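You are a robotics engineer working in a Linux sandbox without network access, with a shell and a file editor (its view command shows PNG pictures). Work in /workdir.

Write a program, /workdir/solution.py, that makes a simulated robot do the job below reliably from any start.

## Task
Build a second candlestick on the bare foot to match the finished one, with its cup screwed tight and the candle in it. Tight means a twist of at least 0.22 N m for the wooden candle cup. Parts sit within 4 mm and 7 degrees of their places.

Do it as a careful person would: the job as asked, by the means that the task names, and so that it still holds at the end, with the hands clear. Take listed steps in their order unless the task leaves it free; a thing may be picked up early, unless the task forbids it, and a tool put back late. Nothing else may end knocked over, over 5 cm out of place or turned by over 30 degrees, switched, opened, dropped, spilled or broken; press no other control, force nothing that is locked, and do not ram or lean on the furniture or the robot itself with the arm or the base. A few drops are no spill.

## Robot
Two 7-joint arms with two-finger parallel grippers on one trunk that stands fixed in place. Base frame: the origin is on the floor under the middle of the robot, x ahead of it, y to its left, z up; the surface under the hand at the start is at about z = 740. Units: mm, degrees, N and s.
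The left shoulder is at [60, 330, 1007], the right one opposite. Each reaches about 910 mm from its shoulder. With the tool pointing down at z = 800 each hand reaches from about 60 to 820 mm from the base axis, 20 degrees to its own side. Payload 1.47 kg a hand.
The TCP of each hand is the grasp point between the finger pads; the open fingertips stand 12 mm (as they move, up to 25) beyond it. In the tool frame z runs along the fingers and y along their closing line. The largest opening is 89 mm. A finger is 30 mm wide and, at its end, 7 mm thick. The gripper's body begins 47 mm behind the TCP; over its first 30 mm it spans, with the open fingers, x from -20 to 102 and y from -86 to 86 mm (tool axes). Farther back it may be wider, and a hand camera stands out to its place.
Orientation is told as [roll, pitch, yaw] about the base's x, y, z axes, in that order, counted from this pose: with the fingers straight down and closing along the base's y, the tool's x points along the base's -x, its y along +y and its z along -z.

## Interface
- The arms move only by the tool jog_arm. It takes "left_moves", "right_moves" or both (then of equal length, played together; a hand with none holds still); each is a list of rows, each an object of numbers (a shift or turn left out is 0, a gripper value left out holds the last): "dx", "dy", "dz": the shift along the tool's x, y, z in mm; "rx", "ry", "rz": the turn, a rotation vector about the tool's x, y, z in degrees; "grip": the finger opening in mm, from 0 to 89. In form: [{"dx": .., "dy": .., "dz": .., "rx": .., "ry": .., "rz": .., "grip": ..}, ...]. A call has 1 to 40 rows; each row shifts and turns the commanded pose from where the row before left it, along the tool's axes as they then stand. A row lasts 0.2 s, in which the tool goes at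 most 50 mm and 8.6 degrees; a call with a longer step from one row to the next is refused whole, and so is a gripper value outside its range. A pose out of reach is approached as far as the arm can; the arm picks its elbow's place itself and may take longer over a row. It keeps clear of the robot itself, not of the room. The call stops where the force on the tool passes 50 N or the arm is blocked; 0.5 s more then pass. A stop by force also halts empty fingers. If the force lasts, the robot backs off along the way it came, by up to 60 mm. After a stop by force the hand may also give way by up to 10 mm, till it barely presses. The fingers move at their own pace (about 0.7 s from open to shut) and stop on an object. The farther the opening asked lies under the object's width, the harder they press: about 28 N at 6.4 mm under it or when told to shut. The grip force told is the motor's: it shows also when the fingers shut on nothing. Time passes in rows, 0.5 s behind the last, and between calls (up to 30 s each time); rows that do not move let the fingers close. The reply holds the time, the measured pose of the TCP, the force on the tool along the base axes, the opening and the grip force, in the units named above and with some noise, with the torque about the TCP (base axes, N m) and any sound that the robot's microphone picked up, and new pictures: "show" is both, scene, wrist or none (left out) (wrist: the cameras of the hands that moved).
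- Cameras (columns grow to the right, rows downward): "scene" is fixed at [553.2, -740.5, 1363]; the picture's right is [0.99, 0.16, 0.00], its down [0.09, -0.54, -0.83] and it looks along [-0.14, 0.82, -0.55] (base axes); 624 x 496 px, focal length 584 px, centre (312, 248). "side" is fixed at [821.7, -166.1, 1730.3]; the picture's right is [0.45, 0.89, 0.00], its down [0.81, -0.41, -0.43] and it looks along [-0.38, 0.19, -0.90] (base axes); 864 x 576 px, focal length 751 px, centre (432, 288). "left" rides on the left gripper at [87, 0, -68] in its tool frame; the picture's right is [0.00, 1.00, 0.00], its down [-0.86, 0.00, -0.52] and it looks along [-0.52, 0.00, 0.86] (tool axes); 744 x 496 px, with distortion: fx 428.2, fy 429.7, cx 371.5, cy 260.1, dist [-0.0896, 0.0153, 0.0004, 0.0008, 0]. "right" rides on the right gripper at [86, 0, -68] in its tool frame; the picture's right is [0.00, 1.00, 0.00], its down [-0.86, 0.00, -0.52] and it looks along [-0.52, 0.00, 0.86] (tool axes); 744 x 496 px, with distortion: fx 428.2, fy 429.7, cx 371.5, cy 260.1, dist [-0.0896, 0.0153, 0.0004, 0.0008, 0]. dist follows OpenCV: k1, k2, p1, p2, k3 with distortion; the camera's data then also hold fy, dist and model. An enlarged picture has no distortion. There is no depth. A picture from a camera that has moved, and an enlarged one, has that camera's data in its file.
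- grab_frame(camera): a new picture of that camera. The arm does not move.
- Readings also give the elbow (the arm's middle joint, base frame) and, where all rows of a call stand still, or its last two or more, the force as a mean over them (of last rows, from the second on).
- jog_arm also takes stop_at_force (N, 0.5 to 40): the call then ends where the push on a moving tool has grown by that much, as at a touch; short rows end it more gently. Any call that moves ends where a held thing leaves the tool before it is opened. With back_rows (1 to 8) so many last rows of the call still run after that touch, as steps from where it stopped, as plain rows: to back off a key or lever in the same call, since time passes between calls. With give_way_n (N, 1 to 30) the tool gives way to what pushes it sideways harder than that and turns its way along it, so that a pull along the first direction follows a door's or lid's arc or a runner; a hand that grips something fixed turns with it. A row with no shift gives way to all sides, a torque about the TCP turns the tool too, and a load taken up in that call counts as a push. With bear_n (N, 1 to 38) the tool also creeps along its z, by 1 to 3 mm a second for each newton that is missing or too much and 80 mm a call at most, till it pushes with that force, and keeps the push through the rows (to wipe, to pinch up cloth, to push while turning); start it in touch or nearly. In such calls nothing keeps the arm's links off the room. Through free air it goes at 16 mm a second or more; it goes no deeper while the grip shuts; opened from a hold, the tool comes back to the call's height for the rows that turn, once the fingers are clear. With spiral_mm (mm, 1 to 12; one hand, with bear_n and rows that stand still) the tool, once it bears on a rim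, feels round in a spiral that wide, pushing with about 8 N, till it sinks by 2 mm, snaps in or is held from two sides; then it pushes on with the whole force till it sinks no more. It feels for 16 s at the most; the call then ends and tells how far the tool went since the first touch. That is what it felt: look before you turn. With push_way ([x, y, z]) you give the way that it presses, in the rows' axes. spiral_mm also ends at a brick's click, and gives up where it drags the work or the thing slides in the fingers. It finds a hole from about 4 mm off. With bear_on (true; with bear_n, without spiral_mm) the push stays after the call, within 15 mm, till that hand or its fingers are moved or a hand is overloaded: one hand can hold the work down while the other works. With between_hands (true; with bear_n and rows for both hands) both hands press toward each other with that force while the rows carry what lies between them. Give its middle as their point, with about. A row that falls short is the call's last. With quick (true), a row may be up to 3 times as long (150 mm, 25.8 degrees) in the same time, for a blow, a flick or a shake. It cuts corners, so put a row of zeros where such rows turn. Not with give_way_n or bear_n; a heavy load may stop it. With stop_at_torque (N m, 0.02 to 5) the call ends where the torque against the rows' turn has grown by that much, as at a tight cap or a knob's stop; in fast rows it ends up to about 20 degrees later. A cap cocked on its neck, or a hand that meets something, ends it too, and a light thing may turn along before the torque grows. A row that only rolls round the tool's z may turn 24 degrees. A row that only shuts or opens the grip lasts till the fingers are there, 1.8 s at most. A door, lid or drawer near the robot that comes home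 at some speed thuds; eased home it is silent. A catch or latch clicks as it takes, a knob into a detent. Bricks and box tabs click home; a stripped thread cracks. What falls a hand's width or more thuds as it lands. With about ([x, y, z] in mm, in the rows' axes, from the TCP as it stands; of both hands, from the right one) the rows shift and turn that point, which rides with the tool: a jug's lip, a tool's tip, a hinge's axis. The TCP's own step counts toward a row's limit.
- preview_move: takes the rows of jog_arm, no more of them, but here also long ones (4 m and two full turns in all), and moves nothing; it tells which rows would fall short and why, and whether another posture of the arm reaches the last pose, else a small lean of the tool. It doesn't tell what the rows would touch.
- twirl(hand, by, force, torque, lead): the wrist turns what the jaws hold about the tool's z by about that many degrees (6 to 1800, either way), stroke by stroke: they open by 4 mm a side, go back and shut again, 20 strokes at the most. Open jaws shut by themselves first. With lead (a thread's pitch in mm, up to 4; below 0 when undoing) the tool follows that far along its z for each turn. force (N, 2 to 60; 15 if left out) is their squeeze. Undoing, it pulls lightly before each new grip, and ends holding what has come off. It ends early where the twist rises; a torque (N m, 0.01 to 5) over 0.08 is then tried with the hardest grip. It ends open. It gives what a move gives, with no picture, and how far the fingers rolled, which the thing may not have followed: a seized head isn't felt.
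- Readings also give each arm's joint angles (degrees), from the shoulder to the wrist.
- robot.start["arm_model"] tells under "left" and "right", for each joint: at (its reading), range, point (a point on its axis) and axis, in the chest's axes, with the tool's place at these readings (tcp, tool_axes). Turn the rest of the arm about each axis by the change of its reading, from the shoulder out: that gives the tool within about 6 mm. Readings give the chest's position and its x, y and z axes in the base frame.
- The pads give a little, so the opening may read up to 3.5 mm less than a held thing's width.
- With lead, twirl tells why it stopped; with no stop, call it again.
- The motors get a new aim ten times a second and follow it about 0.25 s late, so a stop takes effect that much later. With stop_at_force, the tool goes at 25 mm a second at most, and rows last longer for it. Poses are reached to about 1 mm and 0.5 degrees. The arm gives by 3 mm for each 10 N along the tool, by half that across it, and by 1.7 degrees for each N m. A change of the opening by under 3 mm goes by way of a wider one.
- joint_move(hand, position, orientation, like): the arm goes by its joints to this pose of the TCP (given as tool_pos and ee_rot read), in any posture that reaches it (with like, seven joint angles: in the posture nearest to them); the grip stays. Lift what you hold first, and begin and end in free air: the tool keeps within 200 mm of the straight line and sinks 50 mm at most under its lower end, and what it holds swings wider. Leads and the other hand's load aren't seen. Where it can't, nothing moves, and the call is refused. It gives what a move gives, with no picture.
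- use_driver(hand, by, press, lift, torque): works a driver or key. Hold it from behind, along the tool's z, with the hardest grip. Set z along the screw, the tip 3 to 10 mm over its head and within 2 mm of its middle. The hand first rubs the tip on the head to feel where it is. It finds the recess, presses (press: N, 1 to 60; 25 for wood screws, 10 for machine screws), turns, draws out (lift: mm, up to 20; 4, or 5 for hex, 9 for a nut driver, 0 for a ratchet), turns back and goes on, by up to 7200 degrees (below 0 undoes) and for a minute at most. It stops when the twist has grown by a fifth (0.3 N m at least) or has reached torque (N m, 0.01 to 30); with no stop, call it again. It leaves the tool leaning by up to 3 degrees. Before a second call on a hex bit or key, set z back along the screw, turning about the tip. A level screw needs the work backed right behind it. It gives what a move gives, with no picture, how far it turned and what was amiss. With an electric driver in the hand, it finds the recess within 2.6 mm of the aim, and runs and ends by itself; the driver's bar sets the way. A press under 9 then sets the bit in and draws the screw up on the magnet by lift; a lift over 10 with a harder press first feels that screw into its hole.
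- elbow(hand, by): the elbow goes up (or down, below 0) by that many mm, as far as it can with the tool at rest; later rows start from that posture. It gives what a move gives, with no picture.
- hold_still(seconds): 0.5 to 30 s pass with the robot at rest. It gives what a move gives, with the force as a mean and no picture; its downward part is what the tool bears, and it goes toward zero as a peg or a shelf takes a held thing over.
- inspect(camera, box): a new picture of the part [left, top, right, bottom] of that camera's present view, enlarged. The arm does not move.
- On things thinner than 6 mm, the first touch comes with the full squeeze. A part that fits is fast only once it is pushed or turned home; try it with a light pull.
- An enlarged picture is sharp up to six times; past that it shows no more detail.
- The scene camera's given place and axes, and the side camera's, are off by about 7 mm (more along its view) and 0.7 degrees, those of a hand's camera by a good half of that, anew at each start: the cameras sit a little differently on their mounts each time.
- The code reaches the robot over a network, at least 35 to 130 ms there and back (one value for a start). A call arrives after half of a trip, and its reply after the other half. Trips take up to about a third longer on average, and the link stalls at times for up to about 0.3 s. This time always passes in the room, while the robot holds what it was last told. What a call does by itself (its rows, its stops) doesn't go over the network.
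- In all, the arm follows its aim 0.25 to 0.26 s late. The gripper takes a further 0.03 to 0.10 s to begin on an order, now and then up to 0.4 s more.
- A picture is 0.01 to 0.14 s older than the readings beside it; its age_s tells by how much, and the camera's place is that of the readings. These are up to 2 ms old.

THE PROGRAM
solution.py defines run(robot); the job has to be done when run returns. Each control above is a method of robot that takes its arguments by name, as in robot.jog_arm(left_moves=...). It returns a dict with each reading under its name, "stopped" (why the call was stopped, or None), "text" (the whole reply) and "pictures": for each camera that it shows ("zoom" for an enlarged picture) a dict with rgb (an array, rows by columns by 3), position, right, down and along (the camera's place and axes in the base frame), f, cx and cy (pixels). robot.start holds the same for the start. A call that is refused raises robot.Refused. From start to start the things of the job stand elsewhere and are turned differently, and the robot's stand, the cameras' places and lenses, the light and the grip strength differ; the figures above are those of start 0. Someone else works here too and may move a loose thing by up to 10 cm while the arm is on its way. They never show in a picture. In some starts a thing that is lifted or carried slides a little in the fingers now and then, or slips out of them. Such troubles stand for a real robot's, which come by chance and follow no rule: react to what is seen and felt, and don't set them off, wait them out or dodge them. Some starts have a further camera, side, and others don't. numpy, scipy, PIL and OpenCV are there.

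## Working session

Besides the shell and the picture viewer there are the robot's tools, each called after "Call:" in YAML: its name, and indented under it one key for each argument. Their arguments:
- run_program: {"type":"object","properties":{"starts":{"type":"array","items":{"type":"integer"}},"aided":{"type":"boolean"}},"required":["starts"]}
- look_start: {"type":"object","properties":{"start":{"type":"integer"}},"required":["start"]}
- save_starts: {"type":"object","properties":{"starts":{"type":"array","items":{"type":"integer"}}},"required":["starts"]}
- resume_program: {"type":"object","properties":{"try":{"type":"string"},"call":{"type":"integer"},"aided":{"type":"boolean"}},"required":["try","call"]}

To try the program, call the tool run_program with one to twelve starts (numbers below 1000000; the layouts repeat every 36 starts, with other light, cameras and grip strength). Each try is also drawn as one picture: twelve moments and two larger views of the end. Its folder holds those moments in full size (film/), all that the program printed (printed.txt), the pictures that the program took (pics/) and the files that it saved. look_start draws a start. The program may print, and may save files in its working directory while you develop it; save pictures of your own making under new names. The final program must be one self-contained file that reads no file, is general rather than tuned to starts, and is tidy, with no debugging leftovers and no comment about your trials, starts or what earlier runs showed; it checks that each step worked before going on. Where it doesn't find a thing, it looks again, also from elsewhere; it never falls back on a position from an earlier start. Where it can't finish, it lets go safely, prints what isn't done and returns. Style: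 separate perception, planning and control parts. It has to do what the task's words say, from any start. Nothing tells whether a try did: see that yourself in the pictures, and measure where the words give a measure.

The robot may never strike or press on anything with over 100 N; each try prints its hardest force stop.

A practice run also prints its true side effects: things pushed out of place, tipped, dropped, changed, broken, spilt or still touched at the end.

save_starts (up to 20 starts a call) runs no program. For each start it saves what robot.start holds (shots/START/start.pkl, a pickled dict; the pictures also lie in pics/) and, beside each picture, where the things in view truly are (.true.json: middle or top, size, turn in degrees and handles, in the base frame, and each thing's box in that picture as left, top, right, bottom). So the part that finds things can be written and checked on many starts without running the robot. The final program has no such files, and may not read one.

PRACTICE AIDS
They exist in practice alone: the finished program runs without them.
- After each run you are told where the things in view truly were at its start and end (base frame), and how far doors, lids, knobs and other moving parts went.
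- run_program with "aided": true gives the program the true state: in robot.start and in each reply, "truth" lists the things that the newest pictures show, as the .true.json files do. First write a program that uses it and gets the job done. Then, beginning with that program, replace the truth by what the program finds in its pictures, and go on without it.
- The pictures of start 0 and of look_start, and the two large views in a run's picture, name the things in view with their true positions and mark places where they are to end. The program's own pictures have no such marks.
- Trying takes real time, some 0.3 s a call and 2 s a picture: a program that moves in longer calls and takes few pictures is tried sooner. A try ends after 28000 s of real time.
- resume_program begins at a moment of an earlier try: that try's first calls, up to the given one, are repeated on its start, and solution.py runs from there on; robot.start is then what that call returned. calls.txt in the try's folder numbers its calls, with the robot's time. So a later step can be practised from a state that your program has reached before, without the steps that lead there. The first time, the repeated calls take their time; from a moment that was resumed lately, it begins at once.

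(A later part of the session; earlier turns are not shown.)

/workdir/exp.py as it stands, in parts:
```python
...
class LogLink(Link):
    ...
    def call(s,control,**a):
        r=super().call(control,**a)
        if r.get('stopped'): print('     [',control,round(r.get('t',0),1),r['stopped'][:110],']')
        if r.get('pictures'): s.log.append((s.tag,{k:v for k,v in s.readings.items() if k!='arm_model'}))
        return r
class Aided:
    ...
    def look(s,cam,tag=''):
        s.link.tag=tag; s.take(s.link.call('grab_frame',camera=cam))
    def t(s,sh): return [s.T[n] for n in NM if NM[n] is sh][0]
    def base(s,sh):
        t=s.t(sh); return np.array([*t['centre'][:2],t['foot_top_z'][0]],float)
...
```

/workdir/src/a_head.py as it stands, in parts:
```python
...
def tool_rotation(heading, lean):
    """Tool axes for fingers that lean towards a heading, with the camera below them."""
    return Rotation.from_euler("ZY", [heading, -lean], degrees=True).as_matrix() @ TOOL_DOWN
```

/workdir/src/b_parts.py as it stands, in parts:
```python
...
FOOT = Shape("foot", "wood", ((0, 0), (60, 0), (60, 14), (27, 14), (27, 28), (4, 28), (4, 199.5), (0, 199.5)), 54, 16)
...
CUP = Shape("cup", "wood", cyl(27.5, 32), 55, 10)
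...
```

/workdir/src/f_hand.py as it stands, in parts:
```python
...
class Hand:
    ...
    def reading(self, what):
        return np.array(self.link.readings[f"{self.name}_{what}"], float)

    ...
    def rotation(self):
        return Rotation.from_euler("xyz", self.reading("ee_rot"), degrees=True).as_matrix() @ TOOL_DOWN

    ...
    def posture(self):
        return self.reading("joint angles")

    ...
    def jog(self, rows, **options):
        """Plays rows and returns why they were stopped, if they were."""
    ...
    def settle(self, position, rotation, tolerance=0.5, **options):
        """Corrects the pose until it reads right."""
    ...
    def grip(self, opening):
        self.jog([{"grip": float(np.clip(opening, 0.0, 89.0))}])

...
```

```bash
cd /workdir; cat > exp2.py <<'E'
def run(robot):
    A=Aided(robot); H=A.H['left']; np.set_printoptions(precision=2,suppress=True)
    def tq(n=4): return np.mean([(A.link.call('hold_still',seconds=0.5),H.reading('ft_torque')[2])[1] for i in range(n)])
    def rep(tag):
        A.look('scene'); print(tag,round(A.link.readings['t'],1),H.position,'J7',H.posture[6],'F',H.reading('contact_force'),'T',H.reading('ft_torque')[2],'cup',A.t(CUP)['centre'],A.t(CUP)['yaw'],'foot',A.t(FOOT)['centre'],A.t(FOOT)['yaw'],'rel',(A.t(FOOT)['yaw']-A.t(CUP)['yaw'])%360)
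    axis=A.base(FOOT)
    def regrip(z,j7=160):
        H.grip(66); d=j7-H.posture[6]; n=max(1,int(abs(d)/22)+1)
        H.jog([{'rz':-d/n}]*n)
        R=H.rotation; R=tool_rotation(np.degrees(np.arctan2(-R[1,0],-R[0,0])),0)
        H.settle(np.r_[A.base(FOOT)[:2],z],R,0.4); H.grip(0)
    rep('start')
    for i in range(7):
        n=int((H.posture[6]+162)/20)
        st=H.jog([{'rz':20.}]*n,bear_n=4,stop_at_torque=0.1); rep('stroke')
        regrip(A.t(CUP)['centre'][2]+22)
        if st: break
    def null(f):
        for k in range(3):
            H.jog([{'dz':0.}]*3,bear_n=f,bear_on=True)
            F=H.reading('contact_force'); print('   side',F,H.position)
            if np.hypot(*F[:2])<2.5: break
            d=H.rotation.T@np.array([F[0],F[1],0])*0.13
            H.jog([{'dx':d[0],'dy':d[1]}],bear_n=f)
    for f,give in ((20,None),(30,None),(30,3),(30,6)):
        o={'give_way_n':give} if give else {}
        H.jog([{'dz':0.}]*4,bear_n=f,**o); rep(f'pressed {f} {give}')
        for k in range(3):
            H.jog([{'rz':2.5}]*4,bear_n=f,**o); rep(f'   turn10')
        regrip(966,100); rep('regrip')
E
cat src/a_head.py src/b_parts.py src/e_plan.py src/f_hand.py exp.py exp2.py > solution.py
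```

```text
(no output)
```

Call:
resume_program:
  try: "runs/014_start6"
  call: 220
  aided: true

```text
start 6: the program ran to its end; ended at 390 s after 124 calls; force stops 0; side effects: cs cup is still touched; picture: runs/016_start6/film.png
truly, at the start (base frame, mm): candlestick foot middle [547.0, -3.0, 840.0], turned 174.0 degrees; boxwood ring middle [539.0, 218.0, 748.0], turned 58.0 degrees; turned bell middle [430.0, 14.0, 750.0], turned -121.0 degrees; long twist middle [690.0, 47.0, 771.0], turned 173.0 degrees; wooden bead middle [731.0, 341.0, 753.0], turned -24.0 degrees; short twist middle [644.0, -138.0, 759.0], turned -69.0 degrees; wooden collar middle [808.0, 76.0, 746.0], turned 165.0 degrees; small pillar candle middle [528.0, -236.0, 777.0], turned 164.0 degrees; wooden candle cup middle [467.0, -149.0, 756.0], turned 1.0 degrees; finished candlestick middle [848.0, -50.0, 881.0], turned -90.0 degrees; wood stain tin middle [918.0, -290.0, 799.0], turned -70.0 degrees
truly, at the end (base frame, mm): candlestick foot middle [552.0, 4.0, 840.0], turned 168.0 degrees; boxwood ring middle [553.0, 7.0, 763.0], turned 15.0 degrees; turned bell middle [552.0, 4.0, 780.0], turned -152.0 degrees; long twist middle [552.0, 5.0, 821.0], turned 148.0 degrees; wooden bead middle [552.0, 5.0, 865.0], turned -75.0 degrees; short twist middle [553.0, 4.0, 897.0], turned -59.0 degrees; wooden collar middle [552.0, 4.0, 922.0], turned 119.0 degrees; small pillar candle middle [528.0, -236.0, 777.0], turned 164.0 degrees; wooden candle cup middle [552.0, 4.0, 944.0], turned -152.0 degrees; finished candlestick middle [848.0, -50.0, 881.0], turned -90.0 degrees
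] T 0.28 cup [548.0, 0.0, 944.0] -131.0 foot [548.0, 0.0, 840.0] 165.0 rel 296.0
   turn10 338.8 [548.   -2.2 951.5] J7 127.9 F [-1.4  0.9 13.3] T 0.36 cup [548.0, 0.0, 944.0] -136.0 foot [548.0, 0.0, 840.0] 165.0 rel 301.0
regrip 345.2 [547.7  -0.5 967.1] J7 100.0 F [0.2 1.1 3.4] T 0.02 cup [548.0, 0.0, 944.0] -136.0 foot [548.0, 0.0, 840.0] 165.0 rel 301.0
pressed 30 None 346.6 [548.   -0.8 966.7] J7 99.9 F [-9.3  6.6 26.9] T -0.04 cup [548.0, 0.0, 944.0] -136.0 foot [548.0, 0.0, 840.0] 165.0 rel 301.0
   turn10 348.0 [549.4   0.2 958.3] J7 90.3 F [-4.1  6.1 20.5] T -0.07 cup [550.0, 1.0, 944.0] -145.0 foot [550.0, 1.0, 840.0] 163.0 rel 308.0
   turn10 349.4 [549.3  -0.2 943.1] J7 81.2 F [-4.2  2.6 15.1] T 0.17 cup [550.0, 1.0, 944.0] -145.0 foot [550.0, 1.0, 840.0] 163.0 rel 308.0
   turn10 351.4 [550.    0.2 922.9] J7 71.5 F [-5.   3.6 14.5] T 0.08 cup [552.0, 1.0, 944.0] -148.0 foot [552.0, 1.0, 840.0] 161.0 rel 309.0
regrip 360.1 [551.3   0.8 965.5] J7 97.6 F [ 0.3 -0.1  0.2] T -0.02 cup [552.0, 1.0, 944.0] -148.0 foot [552.0, 1.0, 840.0] 161.0 rel 309.0
pressed 30 3 361.5 [551.2   0.4 959.6] J7 98.3 F [-4.8  2.3 18.2] T 0.16 cup [552.0, 1.0, 944.0] -148.0 foot [552.0, 1.0, 840.0] 161.0 rel 309.0
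   turn10 362.9 [551.1   0.1 949.3] J7 89.0 F [-2.8  0.7 19.7] T 0.29 cup [552.0, 1.0, 944.0] -148.0 foot [552.0, 1.0, 840.0] 161.0 rel 309.0
   turn10 364.3 [551.2   0.6 936.1] J7 78.7 F [-0.1  0.5 17.7] T -0.05 cup [552.0, 1.0, 944.0] -148.0 foot [552.0, 1.0, 840.0] 161.0 rel 309.0
   turn10 366.2 [551.1   0.5 922.9] J7 70.1 F [-5.   3.7 26.7] T 0.25 cup [552.0, 1.0, 944.0] -155.0 foot [552.0, 1.0, 840.0] 161.0 rel 316.0
regrip 374.2 [551.5   1.1 965.7] J7 96.6 F [-2.3  0.4  0.5] T -0.01 cup [552.0, 1.0, 944.0] -144.0 foot [551.0, 2.0, 840.0] 170.0 rel 314.0
pressed 30 6 375.6 [552.4   0.7 961.2] J7 96.9 F [-7.6  4.1 20.7] T 0.07 cup [552.0, 1.0, 944.0] -144.0 foot [551.0, 1.0, 840.0] 170.0 rel 314.0
   turn10 377.0 [551.7   2.4 949.6] J7 87.8 F [-5.8  4.8 19.6] T 0.15 cup [553.0, 4.0, 944.0] -147.0 foot [553.0, 4.0, 840.0] 167.0 rel 314.0
   turn10 378.4 [551.6   2.8 932.5] J7 78.5 F [-2.1  1.2 10.8] T 0.22 cup [553.0, 4.0, 944.0] -147.0 foot [553.0, 4.0, 840.0] 167.0 rel 314.0
   turn10 379.8 [551.9   2.8 923.6] J7 69.1 F [-8.   6.  28.1] T 0.31 cup [553.0, 4.0, 944.0] -156.0 foot [553.0, 4.0, 840.0] 167.0 rel 323.0
regrip 389.7 [552.9   4.7 965.4] J7 96.9 F [-2.7  1.   0.9] T -0.02 cup [552.0, 4.0, 944.0] -152.0 foot [552.0, 4.0, 840.0] 168.0 rel 320.0
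```

```bash
cd /workdir; cut -c1-200 $(ls -d runs/* | tail -1)/printed.txt | head -12
```

```text
start 258.8 [547.   -0.2 971.7] J7 129.6 F [-2.2  0.3  3.5] T 0.0 cup [547.0, 1.0, 955.0] 26.0 foot [547.0, -3.0, 840.0] 174.0 rel 148.0
stroke 262.2 [548.2  -0.3 964.5] J7 -139.0 F [0.1 0.8 3.2] T -0.04 cup [547.0, 0.0, 948.0] 106.0 foot [547.0, 0.0, 840.0] 169.0 rel 63.0
stroke 273.3 [547.   -0.  968.8] J7 -140.3 F [-2.6  1.3  3.6] T -0.03 cup [547.0, 0.0, 947.0] 166.0 foot [547.0, 0.0, 840.0] 169.0 rel 3.0
stroke 287.5 [547.3  -0.2 967.3] J7 -140.0 F [-3.5  2.3  4.5] T 0.0 cup [548.0, 0.0, 946.0] -135.0 foot [547.0, 0.0, 840.0] 169.0 rel 304.0
stroke 302.6 [545.6  -0.7 967.7] J7 -139.8 F [ 0.  -0.3  2.8] T -0.01 cup [546.0, -1.0, 945.0] -76.0 foot [546.0, -1.0, 840.0] 167.0 rel 243.0
stroke 312.9 [546.4  -0.9 966.3] J7 -139.9 F [-1.9  1.6  2.8] T 0.02 cup [546.0, -1.0, 944.0] -16.0 foot [546.0, -1.0, 840.0] 167.0 rel 183.0
     [ jog_arm 324.4 stopped in row 7 (left hand): the torque grew by the amount asked; the commanded pose is now the measured one ]
stroke 324.4 [546.1  -0.9 966.5] J7 48.3 F [-0.4  0.2  0.1] T -0.09 cup [546.0, -1.0, 944.0] -120.0 foot [546.0, -1.0, 840.0] 167.0 rel 287.0
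pressed 20 None 334.6 [547.1  -1.5 966. ] J7 156.0 F [-6.6  5.3 19.1] T -0.04 cup [547.0, -1.0, 944.0] -120.0 foot [547.0, -1.0, 840.0] 167.0 rel 287.0
   turn10 336.0 [548.7  -1.5 962.2] J7 146.6 F [-1.9  2.6 15.3] T 0.17 cup [548.0, 0.0, 944.0] -123.0 foot [548.0, 0.0, 840.0] 165.0 rel 288.0
   turn10 337.4 [548.3  -2.  957.7] J7 137.4 F [ 0.   0.6 13.8] T 0.28 cup [548.0, 0.0, 944.0] -131.0 foot [548.0, 0.0, 840.0] 165.0 rel 296.0
   turn10 338.8 [548.   -2.2 951.5] J7 127.9 F [-1.4  0.9 13.3] T 0.36 cup [548.0, 0.0, 944.0] -136.0 foot [548.0, 0.0, 840.0] 165.0 rel 301.0
```

```bash
cd /workdir && ls && wc -l src/*.py exp.py exp2.py && cat src/a_head.py src/b_parts.py
```

```text
devlib.py
exp.py
exp2.py
montage.py
my
pics
runs
shots
solution.py
src
start0
t_plan.py
tools_truth.py
   46 src/a_head.py
   40 src/b_parts.py
  265 src/e_plan.py
  108 src/f_hand.py
  104 exp.py
   30 exp2.py
  593 total
"""Build a second candlestick on the bare foot, to match the finished one.

Perception fits the outlines of turned parts to pictures, planning chooses grasps and
collision-free postures, and control moves the hands and checks every step.
Lengths are in mm and forces in N; positions are in the base frame unless noted.
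"""
import itertools
import math
from dataclasses import dataclass, field

import cv2
import numpy as np
from scipy import ndimage
from scipy.spatial.transform import Rotation

UP = np.array([0.0, 0.0, 1.0])
TOOL_DOWN = np.diag([-1.0, 1.0, -1.0])
TABLE_Z = 740.0
HANDS = ("left", "right")


class Setback(Exception):
    """A step did not go as planned; it is worth looking again and retrying."""


class GiveUp(Exception):
    """The job cannot be finished."""


def unit(vector):
    return vector / np.maximum(np.linalg.norm(vector, axis=-1, keepdims=True), 1e-12)


def turn(rotation_vector):
    return Rotation.from_rotvec(rotation_vector).as_matrix()


def angle_between(a, b):
    return math.degrees(math.acos(np.clip(unit(a) @ unit(b), -1.0, 1.0)))


def tool_rotation(heading, lean):
    """Tool axes for fingers that lean towards a heading, with the camera below them."""
    return Rotation.from_euler("ZY", [heading, -lean], degrees=True).as_matrix() @ TOOL_DOWN


# --------------------------------------------------------------------------------------
# The things of the job
# --------------------------------------------------------------------------------------

@dataclass(frozen=True, eq=False)
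class Shape:
    """A turned part: its profile as (radius, height) from the bottom round to the top."""
    name: str
    colour: str
    profile: tuple
    width: float = 0.0
    pad_height: float = 0.0

    @property
    def radius(self):
        return max(r for r, _ in self.profile)

    @property
    def height(self):
        return max(z for _, z in self.profile)


def cyl(r, h):
    return ((0, 0), (r, 0), (r, h), (0, h))


FOOT = Shape("foot", "wood", ((0, 0), (60, 0), (60, 14), (27, 14), (27, 28), (4, 28), (4, 199.5), (0, 199.5)), 54, 16)
RING = Shape("ring", "green", cyl(49, 17), 18, 2.5)
BELL = Shape("bell", "wood", cyl(26, 20), 52, 1.0)
LONG = Shape("long twist", "wood", cyl(20, 62), 40, 20)
BEAD = Shape("bead", "cream", cyl(25, 26), 50, 2.5)
SHORT = Shape("short twist", "wood", cyl(20, 38), 40, 4)
COLLAR = Shape("collar", "pink", cyl(24, 12), 48, 1.0)
CUP = Shape("cup", "wood", cyl(27.5, 32), 55, 10)
CANDLE = Shape("candle", "wax", cyl(22.5, 75), 45, 35)
TIN = Shape("tin", "label", cyl(54, 118))
DISC_TOP, BOSS_TOP, ROD_TOP, ROD_RADIUS = 14.0, 28.0, 199.5, 4.0
RING_MIDDLE = 40.0
```

```bash
cd /workdir && cat src/e_plan.py src/f_hand.py
```

```text
# --------------------------------------------------------------------------------------
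# Planning
# --------------------------------------------------------------------------------------

def fingertip(opening):
    """How far the fingertips stand beyond the TCP; they swing on an arc as they close."""
    sine = 0.645 - (89.0 - opening) / 110.0
    return 12.3 + 55.0 * (math.sqrt(1.0 - sine * sine) - 0.7644)


def gripper_balls(opening):
    """Balls (x, y, z, radius) in the tool frame that cover the hand above its pads' ends."""
    tip, half = fingertip(opening), opening / 2.0
    balls = []
    for side in (-1, 1):
        balls += [(x, side * (half + 3.5), tip - back, 4.5)
                  for x in (-11.5, -4, 4, 11.5) for back in (4.5, 12, 20, 28, 35)]
        balls += [(0, side * (half + 8), tip - back, 9) for back in (16, 28)]
        balls += [(0, side * (half + 14), tip - 46, 15), (0, side * (half + 28), tip - 60, 13),
                  (0, side * (half / 2 + 42), tip - 82, 14), (0, side * 48, -168, 12)]
        for y in (12, 36):
            balls += [(-8, side * y, -60, 13), (15, side * y, -60, 13), (2, side * y, -84, 26)]
        balls += [(0, side * 22, -112, 34), (0, side * 16, -140, 38)]
        balls += [(x, side * 12, z, 8) for x in (-48, -38) for z in (-94, -105, -116)]
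    balls += [(54, 0, -114, 9), (70, 0, -103, 9), (90, 0, -86, 21), (0, 0, -175, 42),
              (0, 0, -215, 48), (0, 0, -260, 52)]
    return np.array(balls, float)


def clearance(centres, radii, posts):
    """Least gap between balls (..., n, 3) and upright posts (x, y, radius, bottom, top)."""
    if not len(posts):
        return np.full(centres.shape[:-2], np.inf)
    centres = centres[..., None, :].astype(np.float32)
    posts = np.asarray(posts, np.float32)
    across = np.hypot(centres[..., 0] - posts[:, 0], centres[..., 1] - posts[:, 1]) - posts[:, 2]
    along = np.maximum(centres[..., 2] - posts[:, 4], posts[:, 3] - centres[..., 2])
    gap = np.hypot(np.maximum(across, 0), np.maximum(along, 0))
    gap += np.minimum(np.maximum(across, along), 0)
    return (gap.min(-1) - radii).min(-1)


class ArmModel:
    """Kinematics of one arm, for many postures at once (joint angles in degrees)."""

    STRETCHED_ELBOW = 23.0

    def __init__(self, description, chest):
        self.zero = np.array(description["at"], float)
        self.limits = np.array(description["range"], float)
        self.points = np.array(description["point"], float) + chest
        self.axes = unit(np.array(description["axis"], float))
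        self.tcp = np.array(description["tcp"], float) + chest
        self.tool_axes = Rotation.from_matrix(np.array(description["tool_axes"]).T).as_matrix()
        self.shoulder = self.points[1]
        self.side = 1.0 if self.shoulder[1] > 0 else -1.0

    def forward(self, postures):
        """TCP, tool axes, and each joint's point and axis."""
        angles = np.radians(np.atleast_2d(postures) - self.zero)
        rotation = np.tile(np.eye(3), (len(angles), 1, 1))
        shift = np.zeros((len(angles), 3))
        points, axes = [], []
        for point, axis, angle in zip(self.points, self.axes, angles.T):
            points.append(rotation @ point + shift)
            axes.append(rotation @ axis)
            cross = np.cross(np.eye(3), axis)
            angle = angle[:, None, None]
            rotation = rotation @ (np.eye(3) + np.sin(angle) * cross
                                   + (1 - np.cos(angle)) * (cross @ cross))
            shift = points[-1] - rotation @ point
        return (rotation @ self.tcp + shift, rotation @ self.tool_axes,
                np.stack(points, 1), np.stack(axes, 1))

    def solve(self, positions, rotations, seeds, steps=30):
        """Postures for tool poses, keeping each seed's upper-arm roll; and which were found."""
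        postures = np.array(np.atleast_2d(seeds), float)
        free = [0, 1, 3, 4, 5, 6]
        for _ in range(steps):
            tcp, axes_now, points, axes = self.forward(postures)
            twist = Rotation.from_matrix(rotations @ axes_now.transpose(0, 2, 1)).as_rotvec()
            error = np.hstack([(positions - tcp) / 300.0, twist])
            miss = np.linalg.norm(error, axis=1)
            if miss.max() < 1e-4:
                break
            jacobian = np.concatenate([np.cross(axes, tcp[:, None] - points) / 300.0, axes], 2)[:, free]
            damping = (1e-5 + 0.02 * miss ** 2)[:, None, None] * np.eye(6)
            step = np.degrees(np.linalg.solve(jacobian @ jacobian.transpose(0, 2, 1) + damping,
                                              jacobian @ error[..., None])[..., 0])
            postures[:, free] += step / np.maximum(1.0, np.abs(step).max(1, keepdims=True) / 30.0)
            postures[:, 3] = np.maximum(postures[:, 3], self.STRETCHED_ELBOW + 3.0)
        return postures, miss < 2e-3

    def bearing(self, position):
        """Heading from the shoulder to a position."""
        offset = np.asarray(position)[..., :2] - self.shoulder[:2]
        return np.degrees(np.arctan2(offset[..., 1], offset[..., 0]))

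    def postures_for(self, positions, rotations, rolls=(0.0, -35.0, 35.0)):
        """All the ways found to reach each pose: the pose's index and the posture."""
        index = np.tile(np.arange(len(positions)), 2 * len(rolls))
        seeds = np.tile([0.0, 25.0, 0.0, 105.0, 0.0, 55.0, 0.0], (len(index), 1))
        seeds[:, 2] = np.repeat(rolls, 2 * len(positions))
        seeds[:, 0] = self.axes[0, 2] * (self.bearing(positions[index]) - self.bearing(
            self.forward(seeds)[2][:, 4]))
        flipped = (np.arange(len(index)) // len(positions)) % 2 == 1
        _, tool, _, axes = self.forward(seeds)
        wanted = rotations[index][:, :, 2]
        hinge = unit(np.cross(axes[:, 4], wanted)) * np.sign(
            np.sum(np.cross(axes[:, 4], tool[:, :, 2]) * axes[:, 5], 1, keepdims=True))
        hinge[flipped] *= -1
        seeds[:, 4] = self._turn_onto(axes[:, 5], hinge, axes[:, 4])
        _, tool, _, axes = self.forward(seeds)
        seeds[:, 5] += self._turn_onto(tool[:, :, 2], wanted, axes[:, 5])
        _, tool, _, axes = self.forward(seeds)
        seeds[:, 6] += self._turn_onto(tool[:, :, 0], rotations[index][:, :, 0], axes[:, 6])
        postures, found = self.solve(positions[index], rotations[index], seeds)
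        postures = (postures + 180.0) % 360.0 - 180.0
        found &= self.slack(postures) > 0
        return index[found], postures[found]

    @staticmethod
    def _turn_onto(start, end, axis):
        return np.degrees(np.arctan2(np.sum(np.cross(start, end) * axis, 1), np.sum(start * end, 1)))

    def slack(self, postures):
        """Degrees left before a joint's limit or a singular posture."""
        to_limits = np.minimum(postures - self.limits[:, 0], self.limits[:, 1] - postures).min(-1)
        return np.minimum.reduce([to_limits - 4.0, postures[..., 3] - self.STRETCHED_ELBOW - 8.0,
                                  np.abs(postures[..., 5]) - 8.0])

    def balls(self, postures, hand_balls):
        """Centres and radii of the balls that cover the hand, then the wrist and forearm."""
        tcp, tool, points, axes = self.forward(postures)
        hand = tcp[:, None] + hand_balls[:, :3] @ tool.transpose(0, 2, 1)
        elbow, wrist, hinge = points[:, 3], points[:, 4], axes[:, 5]
        arm = [wrist - 35 * hinge, wrist + 35 * hinge]
        arm += [wrist + share * (elbow - wrist) for share in (0.25, 0.5, 0.75, 1.0)]
        radii = np.r_[hand_balls[:, 3], 62, 62, 75, 80, 85, 85]
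        return np.concatenate([hand, np.stack(arm, 1)], 1), radii


@dataclass
class Grasp:
    """How a hand holds a part: its lean, and the part's base point in the tool frame."""
    shape: Shape
    lean: float
    anchor: np.ndarray
    gape: float

    @classmethod
    def on(cls, shape, lean, side=0.0):
        """The part's axis runs through the pads' lowest corner, or their middle if upright."""
        axes, tip = tool_rotation(0.0, lean), fingertip(shape.width)
        corner = np.array([15.0 * np.sign(lean), side * RING_MIDDLE, tip])
        camera_low = min((axes @ point)[2] for point in ((95, 0, -70), (107, 0, -90)))
        pad_height = max(shape.pad_height, (axes @ corner)[2] - camera_low + 10.0)
        anchor = corner + axes.T @ np.array([np.sign(lean), 0.0, -pad_height])
        fits = pad_height <= max(shape.pad_height, shape.height - 14.0 if shape.height > 35 else 0)
        return cls(shape, lean, anchor, min(89.0, shape.width + 24.0)) if fits else None

    def tool_pose(self, base, heading):
        rotation = tool_rotation(heading, self.lean)
        return base - rotation @ self.anchor, rotation

    def load_balls(self):
        """Balls in the tool frame that cover the held part."""
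        up = tool_rotation(0.0, self.lean).T @ UP
        radius = self.shape.radius
        return np.array([(*(self.anchor + up * z), radius + 2.0)
                         for z in np.linspace(0.5, 1.0, 3) * max(self.shape.height - radius / 2, radius)])


@dataclass
class Stance:
    """A heading and the postures at the top and bottom of a straight way down."""
    heading: float
    top: np.ndarray
    cost: float


class Planner:
    """Chooses postures and routes for one arm among upright posts."""

    TRANSIT_GAP = 22.0

    def __init__(self, model):
        self.model = model
        own_base = (*model.shoulder[:2], 70.0, TABLE_Z, model.shoulder[2] + 70.0)
        self.fixed_posts = [own_base, (40.0, 0.0, 45.0, TABLE_Z, 2000.0)]
        self.parked = np.array([-25.0, -36.0, 0.0, 128.0, 0.0, 88.0, -120.0])

    def posts_of_arm(self, posture):
        centres, radii = self.model.balls(posture, np.array([(0, 0, -30, 90), (40, 0, -110, 90),
                                                             (0, 0, -220, 70)], float))
        return [(x, y, r, z - r, z + r) for (x, y, z), r in zip(centres[0], radii)]

    def gaps(self, postures, hand_balls, posts):
        """Least gap of the hand, and of the arm, to the posts; the arm's also to the table."""
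        centres, radii = self.model.balls(postures, hand_balls)
        count = len(hand_balls)
        hand = clearance(centres[:, :count], radii[:count], list(posts) + self.fixed_posts)
        arm = np.minimum(clearance(centres[:, count:], radii[count:], list(posts) + self.fixed_posts[1:]),
                         clearance(centres[:, count:count + 2], radii[count:count + 2], self.fixed_posts[:1]))
        return hand, np.minimum(arm, (centres[:, count:, 2] - radii[count:]).min(1) - TABLE_Z)

    def stances(self, grasp, base, rise, opening, posts, least_gap=4.0, headings=None):
        """Ways to bring the grasp straight down onto a base point from a height, best first."""
        bearing = self.model.bearing(base) + (180.0 if grasp.lean < 0 else 0.0)
        if headings is None:
            headings = bearing + np.arange(-110.0, 111.0, 10.0)
        poses = [grasp.tool_pose(base, heading) for heading in headings]
        positions, rotations = (np.array(part) for part in zip(*poses))
        hand_balls = gripper_balls(opening)
        centres = positions[:, None] + hand_balls[:, :3] @ rotations.transpose(0, 2, 1)
        hand_gap = clearance(centres, hand_balls[:, 3], list(posts) + self.fixed_posts)
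        clear = np.flatnonzero(hand_gap >= least_gap)
        if not len(clear):
            return []
        index, postures = self.model.postures_for(positions[clear], rotations[clear])
        index = clear[index]
        slack, arm_gap = np.full((2, len(index)), np.inf)
        swing = np.zeros(len(index))
        for height in np.linspace(0.0, rise, 2 + int(rise // 45)) if len(index) else ():
            raised, found = self.model.solve(positions[index] + height * UP, rotations[index], postures, 8)
            swing = np.maximum(swing, np.abs(raised - postures).max(1))
            postures = raised
            slack = np.minimum(slack, np.where(found, self.model.slack(postures), -1.0))
            arm_gap = np.minimum(arm_gap, self.gaps(postures, hand_balls[-1:], posts)[1])
        good = (slack > 0) & (arm_gap > 8.0) & (swing < 35.0)
        off_bearing = np.abs(np.asarray(headings)[index] - bearing)
        cost = (np.maximum(0.0, 22.0 - hand_gap[index]) * 0.25 + np.maximum(0.0, 22.0 - slack) * 0.2
                + np.maximum(0.0, 45.0 - arm_gap) * 0.05 + np.abs(postures[:, 2]) * 0.02 + swing * 0.04
                + np.maximum(0.0, off_bearing - 60.0) * 0.02 + (postures[:, 5] < 0) * 2.0)
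        return sorted((Stance(headings[index[i]], postures[i], cost[i]) for i in np.flatnonzero(good)),
                      key=lambda stance: stance.cost)

    def route(self, start, goal, hand_balls, posts):
        """Postures that lead from start to goal with room to spare, or None."""
        def gap_along(*postures):
            line = np.vstack([np.linspace(a, b, 2 + int(np.abs(b - a).max() / 3.0))
                              for a, b in zip(postures, postures[1:])])
            centres, radii = self.model.balls(line, hand_balls)
            over_table = (centres[..., 2] - radii).min() - TABLE_Z
            return min(np.minimum(*self.gaps(line, hand_balls, posts)).min(), over_table)

        needed = min(self.TRANSIT_GAP, gap_along(start, start) - 2.0, gap_along(goal, goal) - 2.0)
        if gap_along(start, goal) >= needed:
            return [goal]
        ends = np.array([start, goal])
        positions, rotations, _, _ = self.model.forward(ends)
        for height, back in ((60, 0), (120, 0), (180, 0), (120, 80), (240, 80), (240, 160), (320, 160)):
            inward = unit((self.model.shoulder - positions) * [1, 1, 0])
            raised, found = self.model.solve(positions + height * UP + back * inward, rotations, ends)
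            found &= self.model.slack(raised) > -3.0
            for keep in ([0], [1], [0, 1]):
                if found[keep].all() and gap_along(start, *raised[keep], goal) >= needed:
                    return [*raised[keep], goal]
        folded = ends.copy()
        folded[:, 1:4] = self.parked[1:4]
        if gap_along(start, *folded, goal) >= needed:
            return [*folded, goal]
        return None


# --------------------------------------------------------------------------------------
# Control
# --------------------------------------------------------------------------------------

class Link:
    """Calls the robot and keeps its newest readings."""

    def __init__(self, robot):
        self.robot = robot
        self.readings = dict(robot.start)

    def call(self, control, **arguments):
        try:
            reply = getattr(self.robot, control)(**arguments)
        except self.robot.Refused as refusal:
            raise Setback(f"{control} was refused: {refusal}") from refusal
        self.readings.update(reply)
        return reply


class Hand:
    """Moves one arm and its gripper."""

    def __init__(self, link, name):
        self.link, self.name = link, name
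        self.model = ArmModel(link.readings["arm_model"][name], np.array(link.readings["chest position"]))
        self.planner = Planner(self.model)
        self.grasp = None

    def reading(self, what):
        return np.array(self.link.readings[f"{self.name}_{what}"], float)

    @property
    def position(self):
        return self.reading("tool_pos")

    @property
    def rotation(self):
        return Rotation.from_euler("xyz", self.reading("ee_rot"), degrees=True).as_matrix() @ TOOL_DOWN

    @property
    def posture(self):
        return self.reading("joint angles")

    @property
    def opening(self):
        return float(self.reading("opening"))

    def balls(self):
        balls = gripper_balls(self.opening)
        return np.vstack([balls, self.grasp.load_balls()]) if self.grasp else balls

    def jog(self, rows, **options):
        """Plays rows and returns why they were stopped, if they were."""
        for first in range(0, len(rows), 40):
            stopped = self.link.call("jog_arm", **{f"{self.name}_moves": rows[first:first + 40]},
                                     **options)["stopped"]
            if stopped:
                return stopped
        return None

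    def glide(self, position, rotation=None, step=25.0, **options):
        """Goes straight to a pose in rows of about the given step."""
        start = self.rotation
        shift = position - self.position
        twist = np.zeros(3) if rotation is None else Rotation.from_matrix(start.T @ rotation).as_rotvec()
        count = max(1, math.ceil(np.linalg.norm(shift) / step), math.ceil(np.linalg.norm(twist) / 0.12))
        rows = []
        for row in range(count):
            values = np.r_[(start @ turn(twist * row / count)).T @ shift, np.degrees(twist)] / count
            rows.append(dict(zip(("dx", "dy", "dz", "rx", "ry", "rz"), values.tolist())))
        return self.jog(rows, **options)

    def settle(self, position, rotation, tolerance=0.5, **options):
        """Corrects the pose until it reads right."""
        for _ in range(6):
            stopped = self.glide(position, rotation, **options)
            miss = (self.position - position) * [1.0, 1.0, 0.7]
            if stopped or np.linalg.norm(miss) < tolerance * 1.3:
                return stopped
        return None

    def press(self, force, rows=4, **options):
        """Creeps straight down until the tool bears with the force."""
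        return self.jog([{"dz": 0.0}] * rows, bear_n=force, push_way=(self.rotation.T @ -UP).tolist(),
                        **options)

    def grip(self, opening):
        self.jog([{"grip": float(np.clip(opening, 0.0, 89.0))}])

    def travel(self, goal, posts):
        """Goes to a posture by a route that clears the posts."""
        route = self.planner.route(self.posture, goal, self.balls(), posts)
        if route is None:
            raise Setback(f"no free route for the {self.name} arm")
        for leg_end in route:
            start = self.posture
            count = max(1, math.ceil(np.abs(leg_end - start)[:4].max() / 30.0),
                        math.ceil(np.abs(leg_end - start)[4:].max() / 70.0))
            for posture in np.linspace(start, leg_end, count + 1)[1:]:
                position, rotation, _, _ = self.model.forward(posture)
                angles = Rotation.from_matrix(rotation[0] @ TOOL_DOWN).as_euler("xyz", degrees=True)
                stopped = self.link.call("joint_move", hand=self.name, position=position[0].tolist(),
                                         orientation=angles.tolist(), like=posture.tolist())["stopped"]
                if stopped:
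                    raise Setback(f"the {self.name} arm was stopped on its way: {stopped}")
```

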